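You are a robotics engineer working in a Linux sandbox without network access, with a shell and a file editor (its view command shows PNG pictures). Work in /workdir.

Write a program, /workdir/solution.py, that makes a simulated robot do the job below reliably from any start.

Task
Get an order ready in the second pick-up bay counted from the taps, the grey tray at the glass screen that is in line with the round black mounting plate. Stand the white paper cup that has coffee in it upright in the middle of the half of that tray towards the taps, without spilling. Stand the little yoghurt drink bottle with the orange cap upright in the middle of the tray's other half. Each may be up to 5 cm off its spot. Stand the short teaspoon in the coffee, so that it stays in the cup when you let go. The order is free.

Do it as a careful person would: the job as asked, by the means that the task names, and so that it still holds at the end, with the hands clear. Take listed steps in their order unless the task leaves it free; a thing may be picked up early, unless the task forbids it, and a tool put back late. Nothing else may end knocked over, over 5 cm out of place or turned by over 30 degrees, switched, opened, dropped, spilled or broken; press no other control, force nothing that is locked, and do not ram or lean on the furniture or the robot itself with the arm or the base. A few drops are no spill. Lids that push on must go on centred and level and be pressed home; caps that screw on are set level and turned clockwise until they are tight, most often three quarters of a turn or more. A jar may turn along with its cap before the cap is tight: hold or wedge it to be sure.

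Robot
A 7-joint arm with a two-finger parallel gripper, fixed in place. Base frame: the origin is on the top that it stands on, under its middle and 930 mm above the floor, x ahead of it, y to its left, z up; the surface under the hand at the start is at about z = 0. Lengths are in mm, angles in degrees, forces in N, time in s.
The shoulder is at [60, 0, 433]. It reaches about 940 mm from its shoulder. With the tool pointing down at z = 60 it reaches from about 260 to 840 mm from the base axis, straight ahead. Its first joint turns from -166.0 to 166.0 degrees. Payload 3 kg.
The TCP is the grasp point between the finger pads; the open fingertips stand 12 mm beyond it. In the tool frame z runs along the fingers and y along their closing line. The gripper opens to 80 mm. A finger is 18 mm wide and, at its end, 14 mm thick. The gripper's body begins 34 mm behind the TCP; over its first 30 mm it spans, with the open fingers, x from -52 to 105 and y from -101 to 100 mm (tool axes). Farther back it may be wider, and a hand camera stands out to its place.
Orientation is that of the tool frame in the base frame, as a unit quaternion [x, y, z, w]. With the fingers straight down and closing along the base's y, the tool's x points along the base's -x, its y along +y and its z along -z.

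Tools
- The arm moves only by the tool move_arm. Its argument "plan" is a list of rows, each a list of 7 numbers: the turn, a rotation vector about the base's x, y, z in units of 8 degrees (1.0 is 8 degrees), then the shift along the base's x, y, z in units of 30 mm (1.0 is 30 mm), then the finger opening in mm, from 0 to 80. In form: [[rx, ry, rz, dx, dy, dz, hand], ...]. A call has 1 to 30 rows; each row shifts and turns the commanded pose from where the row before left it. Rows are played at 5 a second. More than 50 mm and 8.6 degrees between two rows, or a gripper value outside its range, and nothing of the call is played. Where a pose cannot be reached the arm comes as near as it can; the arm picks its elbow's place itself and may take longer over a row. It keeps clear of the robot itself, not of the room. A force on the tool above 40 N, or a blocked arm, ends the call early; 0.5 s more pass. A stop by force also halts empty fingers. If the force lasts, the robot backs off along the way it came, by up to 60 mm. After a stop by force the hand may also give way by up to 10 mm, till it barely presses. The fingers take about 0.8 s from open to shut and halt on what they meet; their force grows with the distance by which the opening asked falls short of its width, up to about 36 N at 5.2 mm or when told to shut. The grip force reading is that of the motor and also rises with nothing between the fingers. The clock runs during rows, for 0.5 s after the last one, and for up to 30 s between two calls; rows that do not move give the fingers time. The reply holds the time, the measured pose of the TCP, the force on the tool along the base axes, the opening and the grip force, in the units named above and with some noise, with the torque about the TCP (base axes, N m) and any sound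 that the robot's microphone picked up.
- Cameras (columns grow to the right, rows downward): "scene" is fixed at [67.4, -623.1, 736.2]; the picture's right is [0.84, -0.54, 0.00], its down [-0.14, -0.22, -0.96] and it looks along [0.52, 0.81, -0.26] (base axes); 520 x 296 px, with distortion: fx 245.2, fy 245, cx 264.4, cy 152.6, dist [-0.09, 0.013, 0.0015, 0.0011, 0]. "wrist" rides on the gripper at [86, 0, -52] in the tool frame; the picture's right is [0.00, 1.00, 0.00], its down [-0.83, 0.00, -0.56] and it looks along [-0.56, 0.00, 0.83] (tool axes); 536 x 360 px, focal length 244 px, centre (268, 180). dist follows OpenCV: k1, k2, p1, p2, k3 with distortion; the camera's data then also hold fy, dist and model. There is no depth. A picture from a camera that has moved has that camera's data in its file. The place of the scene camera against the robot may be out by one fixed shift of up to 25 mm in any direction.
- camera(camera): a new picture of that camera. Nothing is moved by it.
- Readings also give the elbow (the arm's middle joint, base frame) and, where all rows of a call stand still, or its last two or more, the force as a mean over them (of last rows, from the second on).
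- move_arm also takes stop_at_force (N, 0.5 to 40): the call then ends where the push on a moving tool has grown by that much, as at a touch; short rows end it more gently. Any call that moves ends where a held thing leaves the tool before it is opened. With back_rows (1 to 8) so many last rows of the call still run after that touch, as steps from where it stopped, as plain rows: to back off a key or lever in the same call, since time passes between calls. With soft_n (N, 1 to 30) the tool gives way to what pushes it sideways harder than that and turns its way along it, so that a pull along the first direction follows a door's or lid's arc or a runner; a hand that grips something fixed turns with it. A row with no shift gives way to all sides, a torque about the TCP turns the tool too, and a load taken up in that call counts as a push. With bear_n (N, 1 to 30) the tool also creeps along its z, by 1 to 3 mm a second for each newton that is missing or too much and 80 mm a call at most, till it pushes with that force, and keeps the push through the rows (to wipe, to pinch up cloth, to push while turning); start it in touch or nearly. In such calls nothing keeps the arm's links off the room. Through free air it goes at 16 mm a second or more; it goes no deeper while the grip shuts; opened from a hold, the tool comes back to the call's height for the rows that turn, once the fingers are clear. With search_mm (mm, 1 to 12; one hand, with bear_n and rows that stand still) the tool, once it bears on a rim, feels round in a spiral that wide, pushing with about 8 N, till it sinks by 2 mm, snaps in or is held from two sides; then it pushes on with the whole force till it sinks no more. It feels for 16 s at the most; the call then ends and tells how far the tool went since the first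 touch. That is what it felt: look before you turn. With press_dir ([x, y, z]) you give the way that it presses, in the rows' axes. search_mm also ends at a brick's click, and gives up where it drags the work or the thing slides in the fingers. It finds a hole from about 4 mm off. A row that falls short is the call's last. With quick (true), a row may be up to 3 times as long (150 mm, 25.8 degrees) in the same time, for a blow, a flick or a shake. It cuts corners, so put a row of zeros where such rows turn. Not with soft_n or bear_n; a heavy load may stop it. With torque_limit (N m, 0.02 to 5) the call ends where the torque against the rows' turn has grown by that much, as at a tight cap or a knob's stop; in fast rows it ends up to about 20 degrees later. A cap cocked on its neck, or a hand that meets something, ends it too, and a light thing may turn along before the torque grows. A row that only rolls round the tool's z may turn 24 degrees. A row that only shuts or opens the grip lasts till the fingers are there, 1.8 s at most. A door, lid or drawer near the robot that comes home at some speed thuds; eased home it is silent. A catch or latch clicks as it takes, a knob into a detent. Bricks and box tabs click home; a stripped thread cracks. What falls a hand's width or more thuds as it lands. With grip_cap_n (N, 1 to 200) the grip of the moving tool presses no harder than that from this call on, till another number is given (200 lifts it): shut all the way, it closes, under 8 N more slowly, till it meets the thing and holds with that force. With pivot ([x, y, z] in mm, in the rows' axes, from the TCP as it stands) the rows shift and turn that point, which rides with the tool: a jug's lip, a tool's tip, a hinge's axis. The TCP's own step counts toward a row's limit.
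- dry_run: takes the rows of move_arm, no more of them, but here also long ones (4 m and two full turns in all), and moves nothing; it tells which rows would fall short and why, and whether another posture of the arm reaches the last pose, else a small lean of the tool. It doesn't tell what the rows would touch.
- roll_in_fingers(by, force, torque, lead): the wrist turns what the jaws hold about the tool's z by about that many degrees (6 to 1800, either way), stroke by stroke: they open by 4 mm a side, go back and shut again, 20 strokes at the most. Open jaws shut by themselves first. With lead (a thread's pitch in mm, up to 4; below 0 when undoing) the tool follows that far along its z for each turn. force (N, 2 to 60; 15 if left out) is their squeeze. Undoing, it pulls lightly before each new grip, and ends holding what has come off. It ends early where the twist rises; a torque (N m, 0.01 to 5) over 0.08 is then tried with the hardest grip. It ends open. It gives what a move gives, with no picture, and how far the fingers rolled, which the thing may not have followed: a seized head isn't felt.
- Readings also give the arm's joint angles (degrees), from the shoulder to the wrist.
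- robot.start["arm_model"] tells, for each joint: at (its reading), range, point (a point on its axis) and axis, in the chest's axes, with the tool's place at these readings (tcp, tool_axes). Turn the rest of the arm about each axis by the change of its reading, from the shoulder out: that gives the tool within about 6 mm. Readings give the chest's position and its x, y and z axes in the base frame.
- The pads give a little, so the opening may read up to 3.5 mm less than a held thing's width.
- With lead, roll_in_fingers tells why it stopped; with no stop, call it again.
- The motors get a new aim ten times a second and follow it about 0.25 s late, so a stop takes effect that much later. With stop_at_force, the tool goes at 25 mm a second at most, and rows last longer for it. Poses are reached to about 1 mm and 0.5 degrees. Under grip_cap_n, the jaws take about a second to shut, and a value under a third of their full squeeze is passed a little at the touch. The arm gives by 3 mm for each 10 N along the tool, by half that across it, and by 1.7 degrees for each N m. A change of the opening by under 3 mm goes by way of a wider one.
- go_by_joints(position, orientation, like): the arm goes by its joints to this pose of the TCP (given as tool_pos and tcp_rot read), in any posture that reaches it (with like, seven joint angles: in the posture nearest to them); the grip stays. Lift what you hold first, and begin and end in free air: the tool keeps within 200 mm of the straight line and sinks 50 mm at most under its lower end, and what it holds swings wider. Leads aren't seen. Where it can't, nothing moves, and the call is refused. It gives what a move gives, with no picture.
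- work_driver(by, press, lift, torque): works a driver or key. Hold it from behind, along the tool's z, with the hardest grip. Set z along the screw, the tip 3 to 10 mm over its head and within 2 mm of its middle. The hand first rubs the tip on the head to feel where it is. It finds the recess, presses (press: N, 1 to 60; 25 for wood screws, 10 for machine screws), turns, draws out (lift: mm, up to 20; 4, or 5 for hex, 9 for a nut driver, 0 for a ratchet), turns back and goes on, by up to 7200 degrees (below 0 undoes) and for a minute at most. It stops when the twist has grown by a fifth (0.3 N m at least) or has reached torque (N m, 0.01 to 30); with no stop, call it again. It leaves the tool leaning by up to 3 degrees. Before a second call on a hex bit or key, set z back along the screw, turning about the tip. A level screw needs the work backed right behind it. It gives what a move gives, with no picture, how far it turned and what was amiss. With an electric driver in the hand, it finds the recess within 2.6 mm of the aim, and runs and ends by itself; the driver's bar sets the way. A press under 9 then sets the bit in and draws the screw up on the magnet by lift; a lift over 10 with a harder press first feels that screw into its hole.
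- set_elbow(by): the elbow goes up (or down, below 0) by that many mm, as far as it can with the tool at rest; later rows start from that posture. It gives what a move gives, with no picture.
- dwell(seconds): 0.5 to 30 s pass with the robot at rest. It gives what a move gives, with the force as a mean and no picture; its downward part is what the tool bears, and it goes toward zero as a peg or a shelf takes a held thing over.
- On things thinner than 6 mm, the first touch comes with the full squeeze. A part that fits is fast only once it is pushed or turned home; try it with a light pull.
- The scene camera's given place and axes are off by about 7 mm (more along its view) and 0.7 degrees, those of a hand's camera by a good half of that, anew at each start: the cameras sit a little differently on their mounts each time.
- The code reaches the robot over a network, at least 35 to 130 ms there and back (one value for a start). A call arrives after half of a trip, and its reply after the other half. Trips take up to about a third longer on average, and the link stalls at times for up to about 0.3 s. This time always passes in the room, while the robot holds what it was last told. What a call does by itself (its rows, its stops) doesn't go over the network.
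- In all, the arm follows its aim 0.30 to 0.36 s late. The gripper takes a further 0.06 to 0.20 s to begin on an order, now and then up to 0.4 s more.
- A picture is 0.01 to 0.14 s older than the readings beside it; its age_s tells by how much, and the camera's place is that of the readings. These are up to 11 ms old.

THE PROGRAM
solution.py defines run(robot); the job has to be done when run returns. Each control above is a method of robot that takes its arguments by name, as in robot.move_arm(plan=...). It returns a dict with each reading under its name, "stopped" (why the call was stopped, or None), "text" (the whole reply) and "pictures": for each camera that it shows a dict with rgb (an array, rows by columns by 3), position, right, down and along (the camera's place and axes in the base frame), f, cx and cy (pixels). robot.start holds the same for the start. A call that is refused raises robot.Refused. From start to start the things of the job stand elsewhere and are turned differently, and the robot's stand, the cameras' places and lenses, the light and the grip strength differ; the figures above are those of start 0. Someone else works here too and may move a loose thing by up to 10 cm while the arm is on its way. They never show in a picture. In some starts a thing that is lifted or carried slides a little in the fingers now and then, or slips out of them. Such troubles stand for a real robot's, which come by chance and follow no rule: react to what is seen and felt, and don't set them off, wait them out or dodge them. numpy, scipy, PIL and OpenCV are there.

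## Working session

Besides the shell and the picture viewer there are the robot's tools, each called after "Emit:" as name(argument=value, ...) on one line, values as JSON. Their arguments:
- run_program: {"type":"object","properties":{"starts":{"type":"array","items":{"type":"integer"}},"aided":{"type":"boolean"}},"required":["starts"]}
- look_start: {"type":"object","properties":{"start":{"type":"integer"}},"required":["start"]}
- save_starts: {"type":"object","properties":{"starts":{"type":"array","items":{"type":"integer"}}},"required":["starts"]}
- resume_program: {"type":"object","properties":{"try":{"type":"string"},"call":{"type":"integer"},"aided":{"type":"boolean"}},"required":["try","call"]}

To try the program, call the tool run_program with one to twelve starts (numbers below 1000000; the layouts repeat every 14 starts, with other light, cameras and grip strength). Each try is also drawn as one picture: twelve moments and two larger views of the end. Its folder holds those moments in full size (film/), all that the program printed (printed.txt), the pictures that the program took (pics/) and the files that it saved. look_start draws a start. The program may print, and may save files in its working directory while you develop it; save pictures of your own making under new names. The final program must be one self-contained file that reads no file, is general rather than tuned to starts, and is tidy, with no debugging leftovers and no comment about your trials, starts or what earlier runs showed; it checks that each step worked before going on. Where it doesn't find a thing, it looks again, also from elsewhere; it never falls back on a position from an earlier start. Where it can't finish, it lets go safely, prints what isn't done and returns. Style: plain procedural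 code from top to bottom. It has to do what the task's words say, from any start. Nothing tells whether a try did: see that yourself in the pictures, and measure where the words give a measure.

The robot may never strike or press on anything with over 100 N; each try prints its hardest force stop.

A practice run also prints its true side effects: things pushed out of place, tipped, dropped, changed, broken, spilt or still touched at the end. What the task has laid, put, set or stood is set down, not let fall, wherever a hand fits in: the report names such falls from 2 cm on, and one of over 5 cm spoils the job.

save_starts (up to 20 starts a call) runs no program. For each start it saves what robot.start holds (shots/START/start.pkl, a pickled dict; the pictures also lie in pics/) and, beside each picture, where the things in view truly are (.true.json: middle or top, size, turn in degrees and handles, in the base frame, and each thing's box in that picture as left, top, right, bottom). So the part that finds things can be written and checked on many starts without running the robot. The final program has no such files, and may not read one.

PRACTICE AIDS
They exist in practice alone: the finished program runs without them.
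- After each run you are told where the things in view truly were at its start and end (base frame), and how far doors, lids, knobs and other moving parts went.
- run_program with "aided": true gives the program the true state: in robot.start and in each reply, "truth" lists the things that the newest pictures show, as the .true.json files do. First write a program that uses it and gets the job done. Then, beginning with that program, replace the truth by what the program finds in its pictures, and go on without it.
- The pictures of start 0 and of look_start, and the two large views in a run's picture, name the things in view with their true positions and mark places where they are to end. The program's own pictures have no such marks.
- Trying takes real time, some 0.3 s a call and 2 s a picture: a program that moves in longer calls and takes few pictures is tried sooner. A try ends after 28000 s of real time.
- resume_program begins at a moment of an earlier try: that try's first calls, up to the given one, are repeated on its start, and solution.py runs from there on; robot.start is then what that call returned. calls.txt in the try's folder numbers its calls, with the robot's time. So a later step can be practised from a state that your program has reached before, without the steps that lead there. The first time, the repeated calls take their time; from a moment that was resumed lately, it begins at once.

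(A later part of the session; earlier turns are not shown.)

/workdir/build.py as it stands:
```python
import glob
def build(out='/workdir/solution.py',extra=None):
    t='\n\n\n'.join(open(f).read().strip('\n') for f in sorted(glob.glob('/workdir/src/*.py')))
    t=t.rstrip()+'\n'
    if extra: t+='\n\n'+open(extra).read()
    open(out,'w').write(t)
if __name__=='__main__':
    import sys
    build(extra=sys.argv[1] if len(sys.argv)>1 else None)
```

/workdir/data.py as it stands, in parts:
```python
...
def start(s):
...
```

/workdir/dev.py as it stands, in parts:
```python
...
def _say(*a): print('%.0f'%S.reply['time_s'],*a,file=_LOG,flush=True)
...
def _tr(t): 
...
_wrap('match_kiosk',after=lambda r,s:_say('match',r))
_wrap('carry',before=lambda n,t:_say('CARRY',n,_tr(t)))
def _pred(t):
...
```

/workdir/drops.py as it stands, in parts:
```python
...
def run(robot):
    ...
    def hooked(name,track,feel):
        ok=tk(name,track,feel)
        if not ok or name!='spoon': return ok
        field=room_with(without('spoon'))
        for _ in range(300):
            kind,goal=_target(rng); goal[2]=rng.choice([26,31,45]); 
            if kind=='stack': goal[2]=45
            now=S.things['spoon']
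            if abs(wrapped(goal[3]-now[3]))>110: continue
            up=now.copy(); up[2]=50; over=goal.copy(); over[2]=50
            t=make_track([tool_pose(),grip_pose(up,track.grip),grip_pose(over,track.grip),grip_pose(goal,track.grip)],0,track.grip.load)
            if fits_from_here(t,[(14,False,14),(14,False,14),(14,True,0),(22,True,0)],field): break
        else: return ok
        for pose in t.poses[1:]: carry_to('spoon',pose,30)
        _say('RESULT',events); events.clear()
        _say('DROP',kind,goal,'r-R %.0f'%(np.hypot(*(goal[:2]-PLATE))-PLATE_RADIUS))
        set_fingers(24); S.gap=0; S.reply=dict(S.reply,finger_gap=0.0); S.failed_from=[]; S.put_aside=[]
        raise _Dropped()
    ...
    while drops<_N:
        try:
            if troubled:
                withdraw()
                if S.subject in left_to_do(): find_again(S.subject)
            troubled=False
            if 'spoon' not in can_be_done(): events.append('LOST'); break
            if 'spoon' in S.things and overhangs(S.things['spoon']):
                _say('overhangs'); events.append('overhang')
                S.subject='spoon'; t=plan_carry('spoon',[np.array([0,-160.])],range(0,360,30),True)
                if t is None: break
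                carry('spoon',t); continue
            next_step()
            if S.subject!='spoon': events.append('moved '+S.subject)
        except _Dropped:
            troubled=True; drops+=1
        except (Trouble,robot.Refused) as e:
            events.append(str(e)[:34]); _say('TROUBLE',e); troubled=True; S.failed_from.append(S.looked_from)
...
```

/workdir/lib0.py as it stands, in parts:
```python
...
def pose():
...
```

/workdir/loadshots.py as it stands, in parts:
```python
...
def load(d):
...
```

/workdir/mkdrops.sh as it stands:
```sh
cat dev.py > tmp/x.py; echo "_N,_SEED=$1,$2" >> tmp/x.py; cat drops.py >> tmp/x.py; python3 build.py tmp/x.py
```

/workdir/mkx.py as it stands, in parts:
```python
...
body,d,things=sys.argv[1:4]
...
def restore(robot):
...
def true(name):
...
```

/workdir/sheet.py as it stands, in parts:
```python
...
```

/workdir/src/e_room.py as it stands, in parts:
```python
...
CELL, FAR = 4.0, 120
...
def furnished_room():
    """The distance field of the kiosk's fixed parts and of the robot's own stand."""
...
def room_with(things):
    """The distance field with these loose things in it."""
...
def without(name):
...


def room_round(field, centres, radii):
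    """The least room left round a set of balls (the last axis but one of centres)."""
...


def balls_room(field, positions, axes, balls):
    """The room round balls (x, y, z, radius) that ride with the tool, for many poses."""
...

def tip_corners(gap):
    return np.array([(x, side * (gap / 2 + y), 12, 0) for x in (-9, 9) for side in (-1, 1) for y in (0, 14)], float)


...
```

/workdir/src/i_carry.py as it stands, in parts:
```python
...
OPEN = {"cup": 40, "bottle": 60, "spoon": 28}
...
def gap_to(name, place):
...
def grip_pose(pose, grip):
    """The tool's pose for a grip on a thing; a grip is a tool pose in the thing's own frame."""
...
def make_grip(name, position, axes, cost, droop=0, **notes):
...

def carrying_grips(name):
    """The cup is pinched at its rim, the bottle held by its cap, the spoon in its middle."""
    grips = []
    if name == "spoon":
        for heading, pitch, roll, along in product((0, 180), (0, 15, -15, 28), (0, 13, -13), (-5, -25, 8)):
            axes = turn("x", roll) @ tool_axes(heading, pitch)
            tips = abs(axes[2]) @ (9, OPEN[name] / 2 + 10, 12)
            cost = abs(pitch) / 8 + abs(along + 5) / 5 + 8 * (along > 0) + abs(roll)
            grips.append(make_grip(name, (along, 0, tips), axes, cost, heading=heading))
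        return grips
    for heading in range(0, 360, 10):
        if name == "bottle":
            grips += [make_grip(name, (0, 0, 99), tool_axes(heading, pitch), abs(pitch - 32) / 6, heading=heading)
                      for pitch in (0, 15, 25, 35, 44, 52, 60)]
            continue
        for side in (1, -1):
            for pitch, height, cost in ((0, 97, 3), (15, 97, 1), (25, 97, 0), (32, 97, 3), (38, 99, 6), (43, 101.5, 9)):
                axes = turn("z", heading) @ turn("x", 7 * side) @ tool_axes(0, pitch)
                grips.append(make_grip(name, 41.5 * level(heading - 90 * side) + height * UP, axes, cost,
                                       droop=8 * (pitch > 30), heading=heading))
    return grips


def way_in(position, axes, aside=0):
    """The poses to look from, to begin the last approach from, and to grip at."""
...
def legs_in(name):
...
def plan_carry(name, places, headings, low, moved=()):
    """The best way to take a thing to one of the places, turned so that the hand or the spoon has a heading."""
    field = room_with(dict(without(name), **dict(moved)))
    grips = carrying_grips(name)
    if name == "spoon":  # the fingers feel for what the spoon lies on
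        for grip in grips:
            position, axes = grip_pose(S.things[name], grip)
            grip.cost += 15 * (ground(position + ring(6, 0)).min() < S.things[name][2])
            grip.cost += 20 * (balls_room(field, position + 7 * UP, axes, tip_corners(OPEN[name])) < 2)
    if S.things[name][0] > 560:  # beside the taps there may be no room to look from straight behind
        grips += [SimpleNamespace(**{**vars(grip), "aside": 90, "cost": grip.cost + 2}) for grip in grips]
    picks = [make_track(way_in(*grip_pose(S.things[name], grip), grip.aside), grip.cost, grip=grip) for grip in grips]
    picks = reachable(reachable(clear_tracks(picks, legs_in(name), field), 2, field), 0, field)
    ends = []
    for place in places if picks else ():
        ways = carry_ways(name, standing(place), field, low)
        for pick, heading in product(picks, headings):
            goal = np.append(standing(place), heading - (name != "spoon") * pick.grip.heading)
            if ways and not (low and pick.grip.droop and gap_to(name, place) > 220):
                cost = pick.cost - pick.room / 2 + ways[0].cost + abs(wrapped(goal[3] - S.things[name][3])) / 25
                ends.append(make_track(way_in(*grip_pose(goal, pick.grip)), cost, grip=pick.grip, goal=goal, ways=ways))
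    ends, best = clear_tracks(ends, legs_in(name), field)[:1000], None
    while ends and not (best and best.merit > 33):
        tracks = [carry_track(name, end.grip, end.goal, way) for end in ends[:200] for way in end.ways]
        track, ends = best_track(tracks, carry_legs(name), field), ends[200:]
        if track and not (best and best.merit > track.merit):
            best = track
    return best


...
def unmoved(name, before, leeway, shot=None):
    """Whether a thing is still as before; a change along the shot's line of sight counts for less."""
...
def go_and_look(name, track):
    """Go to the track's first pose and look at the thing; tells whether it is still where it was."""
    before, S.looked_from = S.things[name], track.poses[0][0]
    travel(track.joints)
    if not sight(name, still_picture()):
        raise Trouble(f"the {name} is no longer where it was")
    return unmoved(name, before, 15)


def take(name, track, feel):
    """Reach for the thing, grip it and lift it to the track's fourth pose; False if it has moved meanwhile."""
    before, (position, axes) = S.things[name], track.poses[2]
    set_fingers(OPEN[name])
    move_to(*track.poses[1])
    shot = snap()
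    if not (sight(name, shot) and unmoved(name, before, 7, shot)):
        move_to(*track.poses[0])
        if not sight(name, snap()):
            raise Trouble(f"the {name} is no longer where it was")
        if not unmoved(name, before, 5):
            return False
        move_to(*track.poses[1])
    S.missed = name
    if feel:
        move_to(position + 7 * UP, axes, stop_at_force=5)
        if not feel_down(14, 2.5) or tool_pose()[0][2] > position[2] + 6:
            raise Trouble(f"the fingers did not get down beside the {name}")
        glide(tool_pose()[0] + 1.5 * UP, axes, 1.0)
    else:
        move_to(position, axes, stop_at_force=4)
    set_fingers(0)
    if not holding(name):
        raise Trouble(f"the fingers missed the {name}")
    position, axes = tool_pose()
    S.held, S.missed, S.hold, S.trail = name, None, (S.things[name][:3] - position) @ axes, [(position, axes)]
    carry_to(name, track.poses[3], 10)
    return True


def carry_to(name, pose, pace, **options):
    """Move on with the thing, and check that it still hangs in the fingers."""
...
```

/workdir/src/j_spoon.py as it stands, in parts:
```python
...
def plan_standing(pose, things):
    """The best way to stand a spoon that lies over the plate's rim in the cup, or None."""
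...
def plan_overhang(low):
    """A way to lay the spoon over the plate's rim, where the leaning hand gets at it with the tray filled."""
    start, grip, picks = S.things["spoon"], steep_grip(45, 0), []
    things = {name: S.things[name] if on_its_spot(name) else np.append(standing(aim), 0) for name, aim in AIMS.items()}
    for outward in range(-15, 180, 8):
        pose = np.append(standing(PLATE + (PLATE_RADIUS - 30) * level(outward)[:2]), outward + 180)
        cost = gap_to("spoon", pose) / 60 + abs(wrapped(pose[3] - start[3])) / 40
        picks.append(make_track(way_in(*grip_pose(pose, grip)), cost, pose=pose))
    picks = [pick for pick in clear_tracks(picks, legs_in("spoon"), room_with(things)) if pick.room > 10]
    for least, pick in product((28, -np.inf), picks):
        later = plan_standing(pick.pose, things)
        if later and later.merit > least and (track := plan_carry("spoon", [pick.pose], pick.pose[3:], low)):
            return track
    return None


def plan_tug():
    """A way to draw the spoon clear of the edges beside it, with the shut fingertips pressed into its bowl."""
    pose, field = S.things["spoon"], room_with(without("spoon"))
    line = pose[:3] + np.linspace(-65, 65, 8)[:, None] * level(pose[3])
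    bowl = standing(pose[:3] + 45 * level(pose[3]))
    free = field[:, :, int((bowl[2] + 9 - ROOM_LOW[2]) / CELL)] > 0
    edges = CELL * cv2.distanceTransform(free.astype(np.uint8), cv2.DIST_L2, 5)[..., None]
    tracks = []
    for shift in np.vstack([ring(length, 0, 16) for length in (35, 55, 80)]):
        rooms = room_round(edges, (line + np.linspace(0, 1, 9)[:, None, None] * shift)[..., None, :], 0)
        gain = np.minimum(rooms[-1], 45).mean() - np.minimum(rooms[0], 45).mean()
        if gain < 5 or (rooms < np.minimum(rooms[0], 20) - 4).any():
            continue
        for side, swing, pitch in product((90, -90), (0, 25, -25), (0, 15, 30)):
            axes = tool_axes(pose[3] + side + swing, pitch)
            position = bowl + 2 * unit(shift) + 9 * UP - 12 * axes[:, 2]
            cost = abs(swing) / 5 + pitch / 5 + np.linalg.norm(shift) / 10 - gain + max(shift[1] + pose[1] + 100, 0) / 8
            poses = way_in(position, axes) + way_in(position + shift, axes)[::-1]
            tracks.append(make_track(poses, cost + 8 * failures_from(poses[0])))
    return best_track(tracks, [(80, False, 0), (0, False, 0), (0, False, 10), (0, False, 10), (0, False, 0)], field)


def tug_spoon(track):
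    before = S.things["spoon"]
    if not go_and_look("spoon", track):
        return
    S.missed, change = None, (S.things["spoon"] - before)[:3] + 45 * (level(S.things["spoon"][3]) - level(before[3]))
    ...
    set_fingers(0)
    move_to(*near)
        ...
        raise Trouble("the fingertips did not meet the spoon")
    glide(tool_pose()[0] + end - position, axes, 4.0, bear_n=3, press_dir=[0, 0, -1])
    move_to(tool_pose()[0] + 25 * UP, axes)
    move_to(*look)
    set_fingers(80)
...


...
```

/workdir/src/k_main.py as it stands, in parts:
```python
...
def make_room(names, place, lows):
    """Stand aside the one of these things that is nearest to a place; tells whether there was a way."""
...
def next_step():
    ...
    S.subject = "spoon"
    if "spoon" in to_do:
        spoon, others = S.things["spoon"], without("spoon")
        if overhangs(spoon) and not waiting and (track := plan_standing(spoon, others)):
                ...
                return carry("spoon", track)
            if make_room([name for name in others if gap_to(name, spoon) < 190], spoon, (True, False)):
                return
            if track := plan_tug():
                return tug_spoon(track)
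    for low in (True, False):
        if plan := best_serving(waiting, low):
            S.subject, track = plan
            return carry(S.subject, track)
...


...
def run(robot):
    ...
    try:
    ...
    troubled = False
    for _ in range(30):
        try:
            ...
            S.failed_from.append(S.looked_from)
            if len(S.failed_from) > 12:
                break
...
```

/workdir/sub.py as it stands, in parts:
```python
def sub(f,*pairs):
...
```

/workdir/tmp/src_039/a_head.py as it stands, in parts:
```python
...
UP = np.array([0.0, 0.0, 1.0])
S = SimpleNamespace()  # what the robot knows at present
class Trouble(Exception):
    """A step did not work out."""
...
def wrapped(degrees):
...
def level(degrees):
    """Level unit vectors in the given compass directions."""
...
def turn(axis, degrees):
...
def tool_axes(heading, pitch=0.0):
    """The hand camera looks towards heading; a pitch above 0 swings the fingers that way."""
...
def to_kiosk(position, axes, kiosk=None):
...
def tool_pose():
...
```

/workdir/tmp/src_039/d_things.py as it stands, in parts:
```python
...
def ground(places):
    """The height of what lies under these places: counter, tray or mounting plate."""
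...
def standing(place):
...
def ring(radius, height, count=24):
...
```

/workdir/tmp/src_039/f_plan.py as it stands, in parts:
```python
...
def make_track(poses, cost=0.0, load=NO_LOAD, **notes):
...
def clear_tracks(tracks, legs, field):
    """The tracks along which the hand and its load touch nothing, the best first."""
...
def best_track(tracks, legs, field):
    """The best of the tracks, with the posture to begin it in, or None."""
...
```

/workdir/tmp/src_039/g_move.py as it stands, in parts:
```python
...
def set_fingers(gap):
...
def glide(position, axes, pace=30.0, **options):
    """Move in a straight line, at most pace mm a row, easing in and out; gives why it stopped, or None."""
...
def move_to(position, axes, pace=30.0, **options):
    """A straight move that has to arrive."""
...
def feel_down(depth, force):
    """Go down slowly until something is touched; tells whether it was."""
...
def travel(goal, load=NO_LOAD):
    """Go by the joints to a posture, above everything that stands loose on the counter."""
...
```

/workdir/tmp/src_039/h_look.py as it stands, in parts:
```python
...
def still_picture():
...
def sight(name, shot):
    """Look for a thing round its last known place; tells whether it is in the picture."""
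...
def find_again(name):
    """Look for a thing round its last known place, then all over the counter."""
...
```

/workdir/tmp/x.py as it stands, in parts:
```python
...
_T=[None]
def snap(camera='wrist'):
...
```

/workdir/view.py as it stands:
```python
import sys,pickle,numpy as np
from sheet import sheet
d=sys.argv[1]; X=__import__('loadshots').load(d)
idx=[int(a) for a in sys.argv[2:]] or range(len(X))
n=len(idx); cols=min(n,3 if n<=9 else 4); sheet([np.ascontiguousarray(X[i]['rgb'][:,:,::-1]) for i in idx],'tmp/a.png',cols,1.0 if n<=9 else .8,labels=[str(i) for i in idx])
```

```bash
cd /workdir; cat > dres.py <<'E'
import sys,glob,re
n=0;clean=0
for d in sorted(glob.glob(f'runs/{sys.argv[1]}_*')):
    L=open(d+'/dev.txt').read().split('\n'); drop=None; true=None
    for l in L:
        if ' DROP ' in l: drop=l; true=None
        elif 'true spoon' in l and drop and true is None: true=re.sub(r'\s+',' ',l.split('true spoon')[1])
        elif ' RESULT ' in l and drop:
            ev=eval(l.split('RESULT')[1]); n+=1
            if ev and ev!=['overhang']:
                ev=[e.replace('the fingers did not get down besid','notdown').replace('a move was stopped (stopped in row','stop').replace('the fingers missed the spoon','missed').replace('the spoon is no longer where it wa','gone').replace('the spoon did not come along with ','notalong').replace('the spoon slipped out of the finge','slip') for e in ev]
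                print(d[-4:],drop.split()[0],drop.split()[2],true and true[:60],ev)
            else: clean+=1
            drop=None
print(n,'drops',clean,'clean')
E
python3 dres.py 045; grep -h "STOP" runs/045_*/dev.txt | grep -v "changed by as much\|held thing" | cut -c1-120
```

```text
5013 213 rim  [ -77. -228. 18.] yaw 298 tilt 17 [-1.0, 37.0] ['missed']
5013 304 rim  [ -49. -198. 7.] yaw 191 tilt 1 [0.0, 14.0] ['notdown', 'TUG']
5013 415 rim  [ 2. -198. 15.] yaw 149 tilt 14 [-6.0, 36.0] ['stop', 'TUG', 'notalong', 'notdown', 'TUG', 'notalong', 'notdown', 'TUG']
5013 662 along  [ -2. -188. 7.] yaw 176 tilt 13 [-3.0, 18.0] ['notdown', 'TUG', 'notalong', 'notdown', 'TUG', 'missed', 'TUG']
5013 902 rim None ['stop', 'TUG']
5013 1010 rim  [ -82. -221. 17.] yaw 262 tilt 15 [-4.0, 37.0] ['the spoon could not be carried on ', 'missed']
5013 1147 along  [ 31. -197. 7.] yaw 356 tilt 18 [-4.0, 19.0] ['stop', 'TUG']
5013 1254 along  [ -55. -183. 7.] yaw 8 tilt 18 [-4.0, 19.0] ['missed', 'TUG']
5013 1364 along None ['stop', 'TUG']
5013 1526 along  [-104. -211. 7.] yaw 203 tilt 13 [-3.0, 18.0] ['stop', 'TUG', 'missed', 'TUG']
5013 1696 along None ['stop', 'TUG']
5015 54 rim  [ -77. -185. 7.] yaw 190 tilt 3 [-1.0, 15.0] ['missed', 'TUG']
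5015 207 rim  [-137. -220. 7.] yaw 228 tilt 18 [-4.0, 19.0] ['missed', 'TUG', 'slip']
5015 394 along  [ -33. -177. 7.] yaw 176 tilt 0 [0.0, 14.0] ['notdown', 'TUG', 'slip']
5015 541 rim  [ -37. -214. 17.] yaw 265 tilt 12 [-1.0, 36.0] ['overhang', 'missed']
5015 661 rim  [ 11. -218. 19.] yaw 238 tilt 13 [2.0, 35.0] ['overhang', 'slip']
5015 739 along  [ -54. -183. 7.] yaw 209 tilt 5 [-1.0, 15.0] ['missed', 'TUG']
5015 892 rim  [ 43. -176. 7.] yaw 143 tilt 13 [-3.0, 18.0] ['missed', 'TUG', 'slip']
5015 1100 rim  [ -97. -210. 7.] yaw 31 tilt 5 [-1.0, 15.0] ['notdown', 'TUG', 'missed', 'TUG']
5015 1253 rim  [ 22. -174. 11.] yaw 48 tilt 174 [-3.0, 25.0] ['slip']
5016 556 along  [ 33. -181. 7.] yaw 340 tilt 0 [0.0, 14.0] ['missed', 'TUG']
5016 666 rim None ['missed', 'TUG']
5016 790 along  [-138. -240. 7.] yaw 48 tilt 13 [-3.0, 18.0] ['stop', 'TUG']
5020 173 rim None ['notdown', 'TUG']
5020 369 rim  [ 86. -193. 8.] yaw 359 tilt 176 [-3.0, 19.0] ['notdown', 'TUG', 'notalong', 'notdown', 'TUG']
5020 542 rim  [-139. -281. 24.] yaw 273 tilt 176 [13.0, 35.0] ['overhang', 'overhang', 'overhang', 'overhang', 'overhang', 'overhang', 'notdown', 'overhang', 'overhang', 'overhang', 'overhang', 'overhang', 'overhang', 'overhang', 'overhang', 'overhang', 'overhang', 'overhang', 'notdown', 'notdown', 'overhang', 'overhang', 'overhang', 'overhang', 'overhang', 'overhang', 'overhang', 'overhang', 'overhang', 'overhang', 'overhang', 'overhang', 'overhang', 'overhang', 'overhang', 'overhang', 'overhang', 'overhang', 'overhang', 'overhang', 'overhang', 'overhang', 'overhang', 'overhang', 'overhang', 'notdown', 'notdown', 'notdown', 'notdown', 'notdown', 'GAVE UP']
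5022 270 rim  [-118. -179. 15.] yaw 128 tilt 21 [-7.0, 37.0] ['missed', 'TUG']
5022 381 rim  [ 58. -192. 7.] yaw 140 tilt 5 [-1.0, 15.0] ['missed', 'TUG', 'gone', 'TUG', 'notdown', 'TUG']
5022 557 rim  [ -33. -206. 15.] yaw 33 tilt 10 [-4.0, 34.0] ['missed', 'TUG', 'notdown', 'TUG']
5022 735 rim  [ 32. -206. 15.] yaw 22 tilt 11 [-5.0, 35.0] ['missed', 'TUG']
5022 844 along  [-133. -226. 7.] yaw 37 tilt 18 [-4.0, 19.0] ['missed', 'TUG', 'missed', 'TUG']
5023 51 along  [ 65. -186. 7.] yaw 169 tilt 0 [0.0, 14.0] ['missed', 'TUG', 'missed', 'missed', 'missed', 'missed', 'missed', 'missed', 'missed', 'GAVE UP']
72 drops 40 clean
200 STOP stopped in row 8: the force on the tool passed its limit at 40 [  49. -222.   28.] 
1059 STOP stopped in row 4: the force on the tool passed its limit at 45 [-170.  -80.   55.] 
1060 STOP stopped in row 4: the force on the tool passed its limit at 40 [-171.  -82.   58.] 
609 STOP stopped in row 8: the force on the tool passed its limit at 40 [ -42. -223.   28.] 
432 STOP stopped in row 4: the force on the tool passed its limit at 40 [ 123. -188.   25.] 
466 STOP stopped in row 16: the force on the tool passed its limit at 4 [  38. -121.   12.] 
630 STOP stopped in row 20: the force on the tool passed its limit at 4 [ -48. -129.   13.] 
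```

```bash
cd /workdir; f(){ awk -v a=$2 -v b=$3 '$1>=a && $1<=b' runs/045_start$1/dev.txt | grep -v "travel\|WITHDRAW\|STOP.*changed" | sed 's/ q \[.*\] lift/ lift/; s/  */ /g' | grep -v " snap " | cut -c1-105; }; f 5023 60 200 | grep -v "true spoon" ; echo; f 5013 1010 1075| grep -v "true spoon"; echo; f 5013 190 205; grep " snap " runs/045_start5023/dev.txt | awk '$1>60 && $1<200 {printf "%s:%s ",$1,$3}'
```

```text
68 sight spoon True [ 66. -187. 0. 169.]
68 CARRY spoon room 9 merit 5 p [ 90. -192. 19.] head -15 tilt 20 lift 31.0 goal [ 130. -410. 16. 165.]
74 sight spoon True [ 65. -188. 0. 169.]
79 sight spoon True [ 67. -188. 0. 170.]
83 feel True [90.0, -192.0, 20.0]
86 shut 0.0 30.2 [ 91. -193. 22.]
86 TROUBLE the fingers missed the spoon
100 sight spoon True [ 65. -187. 0. 169.]
100 TUG room 18 merit 61 p [ 23. -177. 21.] head 79 tilt 0 q [ 41. 17. 9. 141. -7. 22. 22.] [25. 25. 0.]
104 sight spoon True [ 66. -187. 0. 168.]
106 shut 0.0 30.5 [ 23. -177. 181.]
113 feel True [23.6, -174.9, 22.2]
122 sight spoon True [ 89. -168. 0. 164.]
122 CARRY spoon room 9 merit -3 p [ 113. -175. 19.] head -19 tilt 20 lift 31.0 goal [ 130. -410. 16. 165.
127 sight spoon True [ 86. -168. 0. 165.]
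132 sight spoon True [ 87. -168. 0. 165.]
137 feel True [109.9, -175.0, 20.2]
140 shut 0.0 30.3 [ 110. -175. 22.]
140 TROUBLE the fingers missed the spoon
154 sight spoon True [ 89. -168. 0. 164.]
154 CARRY spoon room 9 merit -11 p [ 113. -174. 19.] head -19 tilt 20 lift 31.0 goal [ 130. -410. 16. 165
161 sight spoon True [ 86. -168. 0. 165.]
166 sight spoon True [ 88. -168. 0. 165.]
170 feel True [110.3, -173.7, 20.4]
173 shut 0.0 29.8 [ 110. -174. 22.]
173 TROUBLE the fingers missed the spoon
188 sight spoon True [ 87. -170. 0. 166.]
188 CARRY spoon room 9 merit -19 p [ 111. -176. 19.] head -17 tilt 20 lift 31.0 goal [ 130. -410. 16. 165
195 sight spoon True [ 87. -171. 0. 166.]
200 sight spoon True [ 86. -170. 0. 167.]

1010 at [ -65. -232. 56.] 4.9 [0.3, -0.2, 0.8] [ 22. 49. -40. 135. 83. 29. 0.]
1010 RESULT ['a move was stopped (stopped in row', 'TUG']
1010 DROP rim [ -70. -237. 45. 226.] r-R -26
1026 sight spoon True [ -82. -222. 16. 264.]
1026 CARRY spoon room 18 merit 32 p [ -83. -230. 28.] head 84 tilt 0 lift 31.0 goal [ -84. -249. 16. 301.
1032 sight spoon True [ -82. -222. 16. 264.]
1038 sight spoon True [ -82. -220. 16. 264.]
1046 feel True [-82.4, -228.8, 28.6]
1050 shut 4.1 44.5 [ -82. -229. 31.]
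1052 at [ -82. -231. 42.] 4.1 [-0.1, -0.2, -0.2] [ 12. 46. -29. 133. 77. 21. -33.]
1054 at [ -85. -227. 63.] 4.1 [0.2, -0.4, -0.2] [ 15. 43. -32. 135. 73. 22. -30.]
1058 at [-170. -83. 59.] 4.1 [-11.7, 12.2, -1.8] [ 20. 63. -44. 105. 68. 39. 66.]
1059 STOP stopped in row 4: the force on the tool passed its limit at 45 [-170. -80. 55.] 
1059 TROUBLE the spoon could not be carried on (stopped in row 4: the force on the tool passed its limit 
1060 STOP stopped in row 4: the force on the tool passed its limit at 40 [-171. -82. 58.] 
1069 feel False [-82.0, -229.7, 32.8]

191 sight spoon True [ 46. -225. 16. 234.]
195 sight spoon True [ 47. -224. 16. 233.]
200 STOP stopped in row 8: the force on the tool passed its limit at 40 [ 49. -222. 28.] 
200 feel True [49.2, -222.5, 28.5]
203 shut 5.0 43.6 [ 50. -223. 30.]
205 at [ 50. -222. 43.] 5.0 [-0.4, -0.1, -0.4] [-22. 40. -13. 136. 63. 10. -13.]
68:5 74:6 79:7 100:8 104:9 122:10 127:11 132:12 154:13 161:14 166:15 188:16 195:17 
```

```bash
cd /workdir; f(){ awk -v a=$2 -v b=$3 '$1>=a && $1<=b' runs/045_start$1/dev.txt | grep -v "travel\|WITHDRAW\|STOP.*changed\| snap \|overhangs" | sed 's/ q \[.*\] lift.*//; s/ q \[[^]]*\]//; s/  */ /g' | cut -c1-95; }; f 5020 555 600 | head -12; echo; f 5013 440 470 | grep -v "true sp"; echo;  f 5020 405 435| grep -v "true sp"; echo; f 5022 560 640 | grep -v "true sp"; awk '$2>195 && $2<204' runs/045_start5013/calls.txt | tr '\n' ';'; grep " snap " runs/045_start5020/dev.txt | awk '$1>550 && $1<600 {printf "%s:%s ",$1,$3}'
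cat > solution.py <<'E'
def run(robot):
    print(robot.start['text'].replace('\n',' | ')[:700])
E
```

```text
558 sight spoon True [-144. -270. 16. 275.]
558 CARRY spoon room 18 merit 31 p [-143. -278. 28.] head 95 tilt 0
563 sight spoon True [-144. -257. 0. 273.]
563 does not fit from here
563 CARRY spoon room 5 merit 10 p [-145. -233. 19.] head 90 tilt 20
568 sight spoon True [-142. -273. 16. 268.]
568 CARRY spoon room 18 merit 32 p [-143. -281. 28.] head 88 tilt 0
576 sight spoon True [-143. -257. 0. 272.]
576 CARRY spoon room 6 merit 11 p [-144. -232. 19.] head 89 tilt 20
583 sight spoon True [-142. -272. 16. 268.]
583 CARRY spoon room 18 merit 32 p [-142. -280. 28.] head 88 tilt 0
591 sight spoon True [-144. -256. 0. 272.]

440 sight spoon True [ 6. -199. 0. 147.]
440 does not fit from here
440 CARRY spoon room 18 merit 4 p [ 10. -202. 17.] head 147 tilt 13
447 sight spoon True [ 6. -199. 0. 148.]
452 sight spoon True [ 6. -198. 0. 147.]
456 TROUBLE a move was stopped (stopped in row 5: the force on the tool changed by as much as w

418 sight spoon True [ 81. -193. 0. 355.]
418 TUG room 18 merit 62 p [ 126. -195. 21.] head 85 tilt 0 [ 0. 35. 0.]
422 sight spoon True [ 78. -192. 0. 354.]
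424 shut 0.0 30.0 [ 125. -194. 181.]
431 feel True [122.7, -194.1, 25.1]
432 STOP stopped in row 4: the force on the tool passed its limit at 40 [ 123. -188. 25.] 

574 sight spoon True [ -33. -208. 16. 33.]
574 CARRY spoon room 18 merit 36 p [ -38. -211. 28.] head -147 tilt 0
584 sight spoon True [ -34. -207. 16. 33.]
589 sight spoon True [ -35. -206. 16. 34.]
594 feel True [-37.6, -210.0, 28.4]
597 shut 0.1 18.4 [ -38. -210. 31.]
597 TROUBLE the fingers missed the spoon
612 sight spoon True [ -35. -206. 16. 33.]
612 TUG room 18 merit 79 p [ 1. -180. 21.] head 123 tilt 0 [-57. 57. 0.]
615 sight spoon True [ -34. -205. 16. 34.]
618 shut 0.0 17.7 [ 1. -179. 180.]
625 feel True [2.6, -178.1, 25.3]
630 STOP stopped in row 20: the force on the tool passed its limit at 4 [ -48. -129. 13.] 
638 sight spoon True [ -55. -189. 0. 32.]
638 CARRY spoon room 18 merit 3 p [ -59. -192. 17.] head -148 tilt 13
103 195.1 s move_arm;104 195.2 s camera;105 197.9 s move_arm;106 200.1 s move_arm;107 201.5 s move_arm;108 203.2 s move_arm;558:46 563:47 568:48 576:49 583:50 591:51 597:52 
```

Emit:
resume_program(try="045_start5013", call=106)

```text
start 5013: the program ran to its end; ended at 200 s after 0 calls; force stops 1, the hardest at 40 N; side effects: none; picture: runs/046_start5013/film.png
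truly, at the start (base frame, mm): large paper cup middle [159.0, -834.0, 59.0], turned -145.0 degrees; second pick-up bay top [547.0, -436.0, 4.0], turned 45.0 degrees; yoghurt drink middle [136.0, -655.0, 52.0], turned -38.0 degrees; teaspoon middle [482.0, -300.0, 7.0], turned -174.0 degrees; clear plastic cup middle [146.0, -474.0, 85.0], turned 135.0 degrees; clear plastic cup middle [146.0, -474.0, 77.0], turned -157.0 degrees; clear plastic cup middle [146.0, -474.0, 69.0], turned -90.0 degrees; clear plastic cup middle [146.0, -474.0, 61.0], turned -22.0 degrees; second hatch shutter middle [609.0, -498.0, 79.0], slid to 0.0 (shut 0.0, open 158.0)
truly, at the end (base frame, mm): 
truly, parts that move: second hatch shutter slides from 0 (shut) to 158 (open) mm: 0 at the start, 0 to 0 on the way, 0 at the end
time_s: 200.1 | tool_pos: [354.4, -313.4, 28.4] | tcp_rot: [0.655, 0.755, 0.0, 0.0] | ft_force: [-0.7, 0.3, 0.4] | wrist_torque: [0.0, -0.01, 0.02] | finger_gap: 28.2 | grasp_force: 0.0 | joint angles: [-24.3, 42.7, -11.2, 134.3, 64.9, 8.4, -15.3] | elbow: [303.4, -122.8, 609.1] | joints allow a turn about the tool's z of: [140.0, -300.0] | chest position: [-0.0, -0.1, 432.9] | chest axes: [[1.0, 0.0, 0.0], [0.0, 1.0, 0.0], [0.0, 0.0, 1.0]] | stops so far: 1, the hardest at 40 N | stopped in row 8: the force on the tool passed its limit at 40 N (the readings are from after the stop); the commanded pose is now the measured one
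```

```bash
cd /workdir; python3 view.py 045_start5020 47 48 >/dev/null; python3 -c "
from PIL import Image
i=Image.open('tmp/a.png'); print(i.size)"
```

```text
(1072, 360)
```

View /workdir/tmp/a.png

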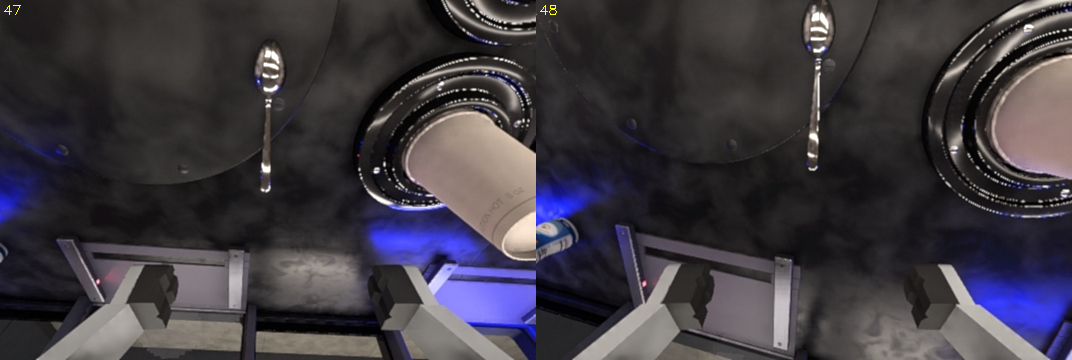

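```bash
cd /workdir; python3 - <<'E'
from sub import sub
sub('e_room.py','''def tip_corners(gap):
    return np.array([(x, side * (gap / 2 + y), 12, 0) for x in (-9, 9) for side in (-1, 1) for y in (0, 14)], float)
''','''def relief(places):
    """The height of the low fixed parts at these places, the trays' rails and the cup holders included."""
    layers = (places * [1, 1, 0])[..., None, :] + CELL * np.arange(1, 8)[:, None] * UP
    return CELL * (room_round(S.room, layers[..., None, :], 0) == 0).sum(-1)
''')
sub('i_carry.py','''def carrying_grips(name):
    """The cup is pinched at its rim, the bottle held by its cap, the spoon in its middle."""
    grips = []
    if name == "spoon":
        for heading, pitch, roll, along in product((0, 180), (0, 15, -15, 28), (0, 13, -13), (-5, -25, 8)):
            axes = turn("x", roll) @ tool_axes(heading, pitch)
            tips = abs(axes[2]) @ (9, OPEN[name] / 2 + 10, 12)
            cost = abs(pitch) / 8 + abs(along + 5) / 5 + 8 * (along > 0) + abs(roll)
            grips.append(make_grip(name, (along, 0, tips), axes, cost, heading=heading))
        return grips
''','''def handle_top(pose, along):
    """How high the spoon's handle is at a place along it, as the spoon rests on what lies under it."""
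    x, slopes = np.linspace(-70, 70, 57), np.linspace(-0.35, 0.35, 71)[:, None]
    props = relief(pose[:3] + x[:, None] * level(pose[3])) - np.interp(x, (-70, 20, 47, 70), (0, 12, 0, 8))
    centre, there = ((props - slopes * x).max(1, keepdims=True) + slopes * (10, along)).T
    return there[centre.argmin()] + np.interp(along, (-70, 20), (2, 14))


def spoon_grips(pose):
    """Grips across the handle, with the fingertips down on what lies beside it; the deeper the better."""
    corners = np.array([(x, side * (OPEN["spoon"] / 2 + y), 12) for x in (-9, 9) for side in (-1, 1) for y in (0, 14)])
    grips = []
    for heading, pitch, roll, along in product((0, 180), (0, 15, -15, 28), (0, 13, -13), (-5, -25, -42, 8)):
        axes = turn("x", roll) @ tool_axes(heading, pitch)
        tips = (corners @ axes.T + (along, 0, 0)) @ turn("z", pose[3]).T
        height = (relief(pose[:3] + tips) - tips[:, 2]).max()
        depth = handle_top(pose, along) - height + abs(axes[2]) @ (9, 0, 12)
        cost = abs(pitch) / 8 + abs(along + 5) / 5 + 8 * (along > 0) + abs(roll) / 2 + 3 * max(7 - depth, 0)
        cost += S.random.uniform(0, 10) * (S.missed == "spoon")
        if depth > 1.5:
            grips.append(make_grip("spoon", (along, 0, height - pose[2]), axes, cost, heading=heading, depth=depth))
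    return grips


def carrying_grips(name):
    """The cup is pinched at its rim, the bottle held by its cap, the spoon by its handle."""
    if name == "spoon":
        return spoon_grips(S.things[name])
    grips = []
''','''    if name == "spoon":  # the fingers feel for what the spoon lies on
        for grip in grips:
            position, axes = grip_pose(S.things[name], grip)
            grip.cost += 15 * (ground(position + ring(6, 0)).min() < S.things[name][2])
            grip.cost += 20 * (balls_room(field, position + 7 * UP, axes, tip_corners(OPEN[name])) < 2)
''','',
'''        if not feel_down(14, 2.5) or tool_pose()[0][2] > position[2] + 6:
            raise Trouble(f"the fingers did not get down beside the {name}")
        glide(tool_pose()[0] + 1.5 * UP, axes, 1.0)
''','''        touched = feel_down(14, 2.5)
        if tool_pose()[0][2] > position[2] + 6:
            raise Trouble(f"the fingers did not get down beside the {name}")
        if touched:
            glide(tool_pose()[0] + np.clip(track.grip.depth / 8, 0.4, 1.3) * UP, axes, 1.0)
''',
'''    return unmoved(name, before, 15)
''','''    if name == "spoon" and unmoved(name, before, 22):
        S.things[name][2] = before[2]
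        return True
    return unmoved(name, before, 15)
''')
sub('j_spoon.py','''    picks = [pick for pick in clear_tracks(picks, legs_in("spoon"), room_with(things)) if pick.room > 10]
    for least, pick in product((28, -np.inf), picks):
        later = plan_standing(pick.pose, things)
        if later and later.merit > least and (track := plan_carry("spoon", [pick.pose], pick.pose[3:], low)):
            return track
    return None
''','''    best, least = None, np.inf
    for pick in clear_tracks(picks, legs_in("spoon"), room_with(things)):
        track = pick.room > 10 and plan_carry("spoon", [pick.pose], pick.pose[3:], low)
        later = track and plan_standing(pick.pose, things)
        if later and (shortfall := max(24 - track.merit, 0) + max(28 - later.merit, 0)) < least:
            best, least = track, shortfall
        if least == 0:
            break
    return best
''','''for length in (35, 55, 80)]''','''for length in (35, 55)]''',
'''    glide(tool_pose()[0] + end - position, axes, 4.0, bear_n=3, press_dir=[0, 0, -1])
''','''    glide(tool_pose()[0] + end - position - 0.7 * UP, axes, 4.0, stop_at_force=15)
''')
sub('k_main.py','''    if "spoon" in to_do:
        spoon, others''','''    if "spoon" in to_do and not (waiting and len(S.failed_from) > 9):
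        spoon, others''','''            if make_room([name for name in others if gap_to(name, spoon) < 190], spoon, (True, False)):
                return
            if track := plan_tug():
                return tug_spoon(track)
''','''            if track := plan_tug():
                return tug_spoon(track)
            if make_room([name for name in others if gap_to(name, spoon) < 190], spoon, (True, False)):
                return
''','for _ in range(30):','for _ in range(50):','len(S.failed_from) > 12','len(S.failed_from) > 20')
s=open('drops.py').read().replace("_say('overhangs'); events.append('overhang')","_say('overhangs'); events.append('overhang')\n                if len(events)>14: break")
s=s.replace("for pose in t.poses[1:]: carry_to('spoon',pose,30)","for pose in t.poses[1:]: carry_to('spoon',pose,30,stop_at_force=6)")
open('drops.py','w').write(s)
s=open('dev.py').read().replace("_say('CARRY',n,_tr(t))","_say('CARRY',n,'along %.0f depth %.1f'%(t.grip.position[0],t.grip.depth) if n=='spoon' else '',_tr(t))")
open('dev.py','w').write(s)
E
python3 build.py; cat > t40.py <<'E'
import json,pickle,time,numpy as np,solution as s
from types import SimpleNamespace as N
L=json.load(open('layouts.json')); st=pickle.load(open('shots/7/start.pkl','rb'))
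def setup(k):
    l=L[str(k)]; S=s.S
    S.robot=N(start=st); S.reply=st; S.gap=80; S.kiosk=np.array([*l['o'],l['yaw']]); S.mount=np.zeros(6); S.random=np.random.default_rng(0)
    S.missed=None; S.failed_from=[]; S.put_aside=[]; S.lost=set(); S.room=s.furnished_room()
    S.things={n:np.append(s.standing(l[n]),l['spoon_yaw'] if n=='spoon' else 0) for n in('cup','bottle','spoon')}
def show(tag):
    t0=time.time(); t=s.plan_overhang(True) or s.plan_overhang(False); t1=time.time()
    if t: print(tag,'along %d depth %.1f z %.1f merit %.0f goal'%(t.grip.position[0],t.grip.depth,t.poses[2][0][2],t.merit),t.goal.round(),'%.0fs'%(t1-t0))
    else:
        g=s.plan_tug(); print(tag,'no carry %.0fs; tug'%(t1-t0),g and (g.poses[3][0]-g.poses[2][0]).round())
if __name__=='__main__':
    for k in range(14): setup(k); show(k)
    for k,p in ((0,(-102,-210,24)),(11,(66,-187,169)),(11,(89,-168,164)),(10,(-33,-206,33)),(1,(2,-198,149)),(1,(-77,-228,298)),(10,(-118,-179,128))):
        setup(k); s.S.things['spoon']=np.append(s.standing(p),p[2]); show((k,p))
E
python3 t40.py
```

```text
0 along -5 depth 10.7 z 12.0 merit 38 goal [ -84. -249.   16.  301.] 4s
1 along -5 depth 10.7 z 12.0 merit 40 goal [ -84. -249.   16.  301.] 3s
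2 along -5 depth 10.7 z 12.0 merit 41 goal [ -84. -249.   16.  301.] 3s
3 along -5 depth 10.7 z 12.0 merit 41 goal [ -84. -249.   16.  301.] 4s
4 along -5 depth 10.7 z 12.0 merit 38 goal [ -84. -249.   16.  301.] 4s
5 along -5 depth 10.7 z 12.0 merit 36 goal [ -84. -249.   16.  301.] 3s
6 along -5 depth 10.7 z 12.0 merit 40 goal [ -84. -249.   16.  301.] 4s
7 along -5 depth 10.7 z 12.0 merit 41 goal [ -84. -249.   16.  301.] 8s
8 along -5 depth 10.7 z 12.0 merit 39 goal [ -84. -249.   16.  301.] 3s
9 along -5 depth 10.7 z 12.0 merit 36 goal [  85. -264.   16.  229.] 1s
10 along -5 depth 10.7 z 13.9 merit 34 goal [  85. -264.   16.  229.] 2s
11 along -5 depth 16.6 z 12.0 merit 40 goal [ -84. -249.   16.  301.] 3s
12 along -5 depth 10.7 z 13.9 merit 22 goal [ -84. -249.   16.  301.] 6s
13 along -5 depth 10.7 z 13.9 merit 34 goal [ -84. -249.   16.  301.] 6s
(0, (-102, -210, 24)) no carry 0s; tug [-13.  32.   0.]
(11, (66, -187, 169)) along -25 depth 8.0 z 12.0 merit 37 goal [  85. -264.   16.  229.] 3s
(11, (89, -168, 164)) along -5 depth 10.7 z 12.0 merit 40 goal [  85. -264.   16.  229.] 3s
(10, (-33, -206, 33)) along -5 depth 2.1 z 28.0 merit 19 goal [  85. -264.   16.  229.] 6s
(1, (2, -198, 149)) along -5 depth 5.2 z 24.5 merit 27 goal [  85. -264.   16.  229.] 6s
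(1, (-77, -228, 298)) along -5 depth 4.5 z 28.0 merit 34 goal [ -84. -249.   16.  301.] 4s
(10, (-118, -179, 128)) along -5 depth 17.8 z 12.0 merit 37 goal [  85. -264.   16.  229.] 4s
```

```bash
cd /workdir; sh mkdrops.sh 16 1
```

```text
(no output)
```

Emit:
run_program(starts=[5020,5023,5013,5022,5015,5016], aided=true)

```text
start 5020: the program ran to its end; ended at 662 s after 330 calls; force stops 1, the hardest at 40 N; side effects: spoon is still touched; picture: runs/047_start5020/film.png
truly, at the start (base frame, mm): 
truly, at the end (base frame, mm): large paper cup middle [880.0, -74.0, 55.0], turned -30.0 degrees; second pick-up bay top [471.0, 512.0, 4.0], turned 135.0 degrees; teaspoon middle [285.0, 421.0, 7.0], turned 136.0 degrees; small paper cup middle [54.0, 543.0, 79.0], turned 135.0 degrees; second hatch shutter middle [533.0, 573.0, 79.0], slid to 0.0 (shut 0.0, open 158.0); lid middle [601.0, 303.0, 102.0], turned -56.0 degrees; small paper cup middle [-68.0, 419.0, 71.0], turned -90.0 degrees; small paper cup middle [-68.0, 419.0, 79.0], turned -158.0 degrees
truly, parts that move: second hatch shutter slides from 0 (shut) to 158 (open) mm: 0 at the start, 0 to 0 on the way, 0 at the end

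start 5023: the program ran to its end; ended at 423 s after 219 calls; force stops 0; side effects: none; picture: runs/047_start5023/film.png
truly, at the start (base frame, mm): 
truly, at the end (base frame, mm): 
truly, parts that move: second hatch shutter slides from 0 (shut) to 158 (open) mm: 0 at the start, 0 to 0 on the way, 0 at the end

start 5013: the program ran to its end; ended at 637 s after 308 calls; force stops 0; side effects: none; picture: runs/047_start5013/film.png
truly, at the start (base frame, mm): large paper cup middle [159.0, -834.0, 59.0], turned -145.0 degrees; second pick-up bay top [547.0, -436.0, 4.0], turned 45.0 degrees; yoghurt drink middle [136.0, -655.0, 52.0], turned -38.0 degrees; teaspoon middle [482.0, -300.0, 7.0], turned -174.0 degrees; clear plastic cup middle [146.0, -474.0, 85.0], turned 135.0 degrees; clear plastic cup middle [146.0, -474.0, 77.0], turned -157.0 degrees; clear plastic cup middle [146.0, -474.0, 69.0], turned -90.0 degrees; clear plastic cup middle [146.0, -474.0, 61.0], turned -22.0 degrees; second hatch shutter middle [609.0, -498.0, 79.0], slid to 0.0 (shut 0.0, open 158.0)
truly, at the end (base frame, mm): 
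truly, parts that move: second hatch shutter slides from 0 (shut) to 158 (open) mm: 0 at the start, 0 to 0 on the way, 0 at the end

start 5022: the program ran to its end; ended at 746 s after 377 calls; force stops 0; side effects: spoon is still touched; picture: runs/047_start5022/film.png
truly, at the start (base frame, mm): 
truly, at the end (base frame, mm): 
truly, parts that move: second hatch shutter slides from 0 (shut) to 158 (open) mm: 0 at the start, 0 to 0 on the way, 0 at the end

start 5015: the program ran to its end; ended at 421 s after 214 calls; force stops 0; side effects: none; picture: runs/047_start5015/film.png
truly, at the start (base frame, mm): 
truly, at the end (base frame, mm): large paper cup middle [616.0, 316.0, 55.0], turned 172.0 degrees; second pick-up bay top [471.0, 512.0, 4.0], turned 135.0 degrees; yoghurt drink middle [407.0, 229.0, 52.0], turned 32.0 degrees; teaspoon middle [303.0, 412.0, 7.0], turned 138.0 degrees; small paper cup middle [54.0, 543.0, 79.0], turned 135.0 degrees; lid middle [407.0, 229.0, 102.0], turned 32.0 degrees; second hatch shutter middle [533.0, 573.0, 79.0], slid to 0.0 (shut 0.0, open 158.0); small paper cup middle [-68.0, 419.0, 79.0], turned -158.0 degrees; small paper cup middle [-68.0, 419.0, 71.0], turned -90.0 degrees
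truly, parts that move: second hatch shutter slides from 0 (shut) to 158 (open) mm: 0 at the start, 0 to 0 on the way, 0 at the end; third hatch shutter slides from 0 (shut) to 158 (open) mm: 0 at the start, 0 to 0 on the way, 0 at the end

start 5016: the program ran to its end; ended at 559 s after 286 calls; force stops 0; side effects: none; picture: runs/047_start5016/film.png
truly, at the start (base frame, mm): 
truly, at the end (base frame, mm): 
truly, parts that move: second hatch shutter slides from 0 (shut) to 158 (open) mm: 0 at the start, 0 to 0 on the way, 0 at the end; third hatch shutter slides from 0 (shut) to 158 (open) mm: 0 at the start, 0 to 0 on the way, 0 at the end; cup drawer slides from 0 (shut) to 360 (open) mm: 0 at the start, 0 to 0 on the way, 0 at the end
```

```bash
cd /workdir; python3 dres.py 047; grep -H "STOP" runs/047_*/dev.txt | grep -v "changed by as much\|held thing" | cut -c15-140
```

```text
5013 331 along  [-127. -221. 7.] yaw 49 tilt 13 [-3.0, 18.0] ['TUG', 'notalong', 'TUG', 'notalong', 'missed', 'TUG', 'notalong', 'missed', 'TUG', 'notalong', 'missed', 'TUG', 'notalong', 'GAVE UP']
5015 54 rim  [ -85. -223. 16.] yaw 254 tilt 9 [-1.0, 34.0] ['slip', 'slip']
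5015 174 along  [ -52. -188. 7.] yaw 188 tilt 18 [-4.0, 19.0] ['TUG', 'notalong', 'TUG', 'notalong', 'missed', 'TUG', 'notalong', 'missed', 'TUG', 'notalong', 'missed', 'TUG', 'notalong', 'GAVE UP']
5016 87 tray  [-104. -119. 7.] yaw 342 tilt 5 [-1.0, 15.0] ['gone']
5016 292 along  [-121. -216. 7.] yaw 42 tilt 13 [-3.0, 18.0] ['TUG', 'notalong', 'TUG', 'notalong', 'missed', 'TUG', 'notalong', 'TUG', 'notalong', 'TUG', 'notalong', 'missed', 'TUG', 'notalong', 'GAVE UP']
5020 221 along None ['TUG', 'missed', 'TUG']
5020 364 rim  [ -70. -193. 7.] yaw 188 tilt 18 [-4.0, 19.0] ['TUG', 'notalong', 'TUG', 'notalong', 'missed', 'TUG', 'notalong', 'missed', 'TUG', 'notalong', 'missed', 'TUG', 'missed', 'GAVE UP']
5022 114 along  [ 41. -198. 7.] yaw 158 tilt 18 [-4.0, 19.0] ['TUG', 'notalong', 'TUG', 'notalong', 'TUG', 'notalong', 'TUG', 'TUG', 'notalong', 'missed', 'TUG']
5022 384 tray  [ 90. -118. 7.] yaw 146 tilt 0 [0.0, 14.0] ['stop', 'stop']
5022 492 along  [ 65. -203. 7.] yaw 148 tilt 0 [0.0, 14.0] ['TUG', 'notalong', 'TUG', 'notalong', 'missed', 'TUG', 'notalong', 'slip', 'TUG', 'notalong', 'TUG', 'notalong', 'missed', 'GAVE UP']
5023 143 rim  [-109. -203. 7.] yaw 208 tilt 18 [-4.0, 19.0] ['TUG', 'missed', 'TUG', 'notalong', 'missed', 'TUG', 'notalong', 'missed', 'TUG', 'notalong', 'missed', 'TUG', 'notalong', 'GAVE UP']
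25 drops 14 clean
5020/dev.txt:345 STOP stopped in row 8: the force on the tool passed its limit at 40 [ 158. -238.   12.] 
```

```bash
cd /workdir; cat > tmp/body.py <<'E'
def run(robot):
    restore(robot)
    find_again('spoon')
    def tp():
        for t in _T[0] or []:
            if 'teaspoon' in t['name']: return np.append(to_kiosk(t['centre'],np.eye(3))[0],(t['yaw']-S.kiosk[2])%360)
        return S.things['spoon']
    sign=1
    for n,(bear,roll,pitch,along,gap,pace) in enumerate([(3,0,0,45,0,4),(6,0,0,45,0,4),(12,0,0,45,0,4),(1.5,0,0,45,0,4),(3,0,20,47,0,4),(3,0,-20,47,0,4),(3,20,0,47,0,4),(6,20,0,47,0,4),(3,0,0,15,0,4),(6,0,0,15,0,4),(3,25,20,47,0,4),(3,0,0,45,0,1.5),(6,0,0,25,0,4)]):
        pose=S.things['spoon']
        side=level(pose[3]+90); side=side*np.sign(side[1])*(1 if pose[1]<-160 else -1)
        tr=[]
        for h in (90,-90):
            axes=tool_axes(pose[3]+h,pitch)@turn('x',roll)
            c=np.array([(x,y,12) for x in(-9,9) for y in(-14,14)])@axes.T
            low=c[c[:,2]<c[:,2].min()+0.5].mean(0)
            p=pose[:3]+along*level(pose[3])+9*UP-low
            tr.append(make_track(way_in(p,axes)+way_in(p+30*side,axes)[::-1]))
        t=best_track(tr,[(80,False,0),(0,False,0),(0,False,14),(0,False,14),(0,False,0)],room_with(without('spoon')))
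        if t is None: print(n,'no plan'); continue
        travel(t.joints); sight('spoon',still_picture()); a=tp()
        ch=(S.things['spoon']-pose)[:3]*[1,1,0]+along*(level(S.things['spoon'][3])-level(pose[3]))
        p,axes=t.poses[2]; p=p+ch
        set_fingers(0); move_to(t.poses[1][0]+ch,axes)
        glide(p+10*UP,axes,5.0,stop_at_force=2.5) or feel_down(20,2.5)
        p0=tool_pose()[0]
        st=glide(p0+30*side,axes,pace,bear_n=bear,press_dir=[0,0,-1]); p1=tool_pose()[0]; F=S.reply['ft_force']
        move_to(p1+25*UP,axes); move_to(*t.poses[5]); set_fingers(80); sight('spoon',snap()); b=tp()
        d=(b[:3]+along*level(b[3]))-(a[:3]+along*level(a[3]))
        print((bear,roll,pitch,along,pace),'touch %.1f sink %.1f'%(p0[2]-p[2]+9,p0[2]-p1[2]),'hand %.0f spoon %.0f turn %.0f'%((p1-p0)@side,d@side,wrapped(b[3]-a[3])),F,st and st[:40])
E
python3 mkx.py tmp/body.py 041_start5012 "{'cup':[511,-9,4,0],'bottle':[178,-131,0,0],'spoon':[-102,-210,0,24]}"
```

```text
(no output)
```

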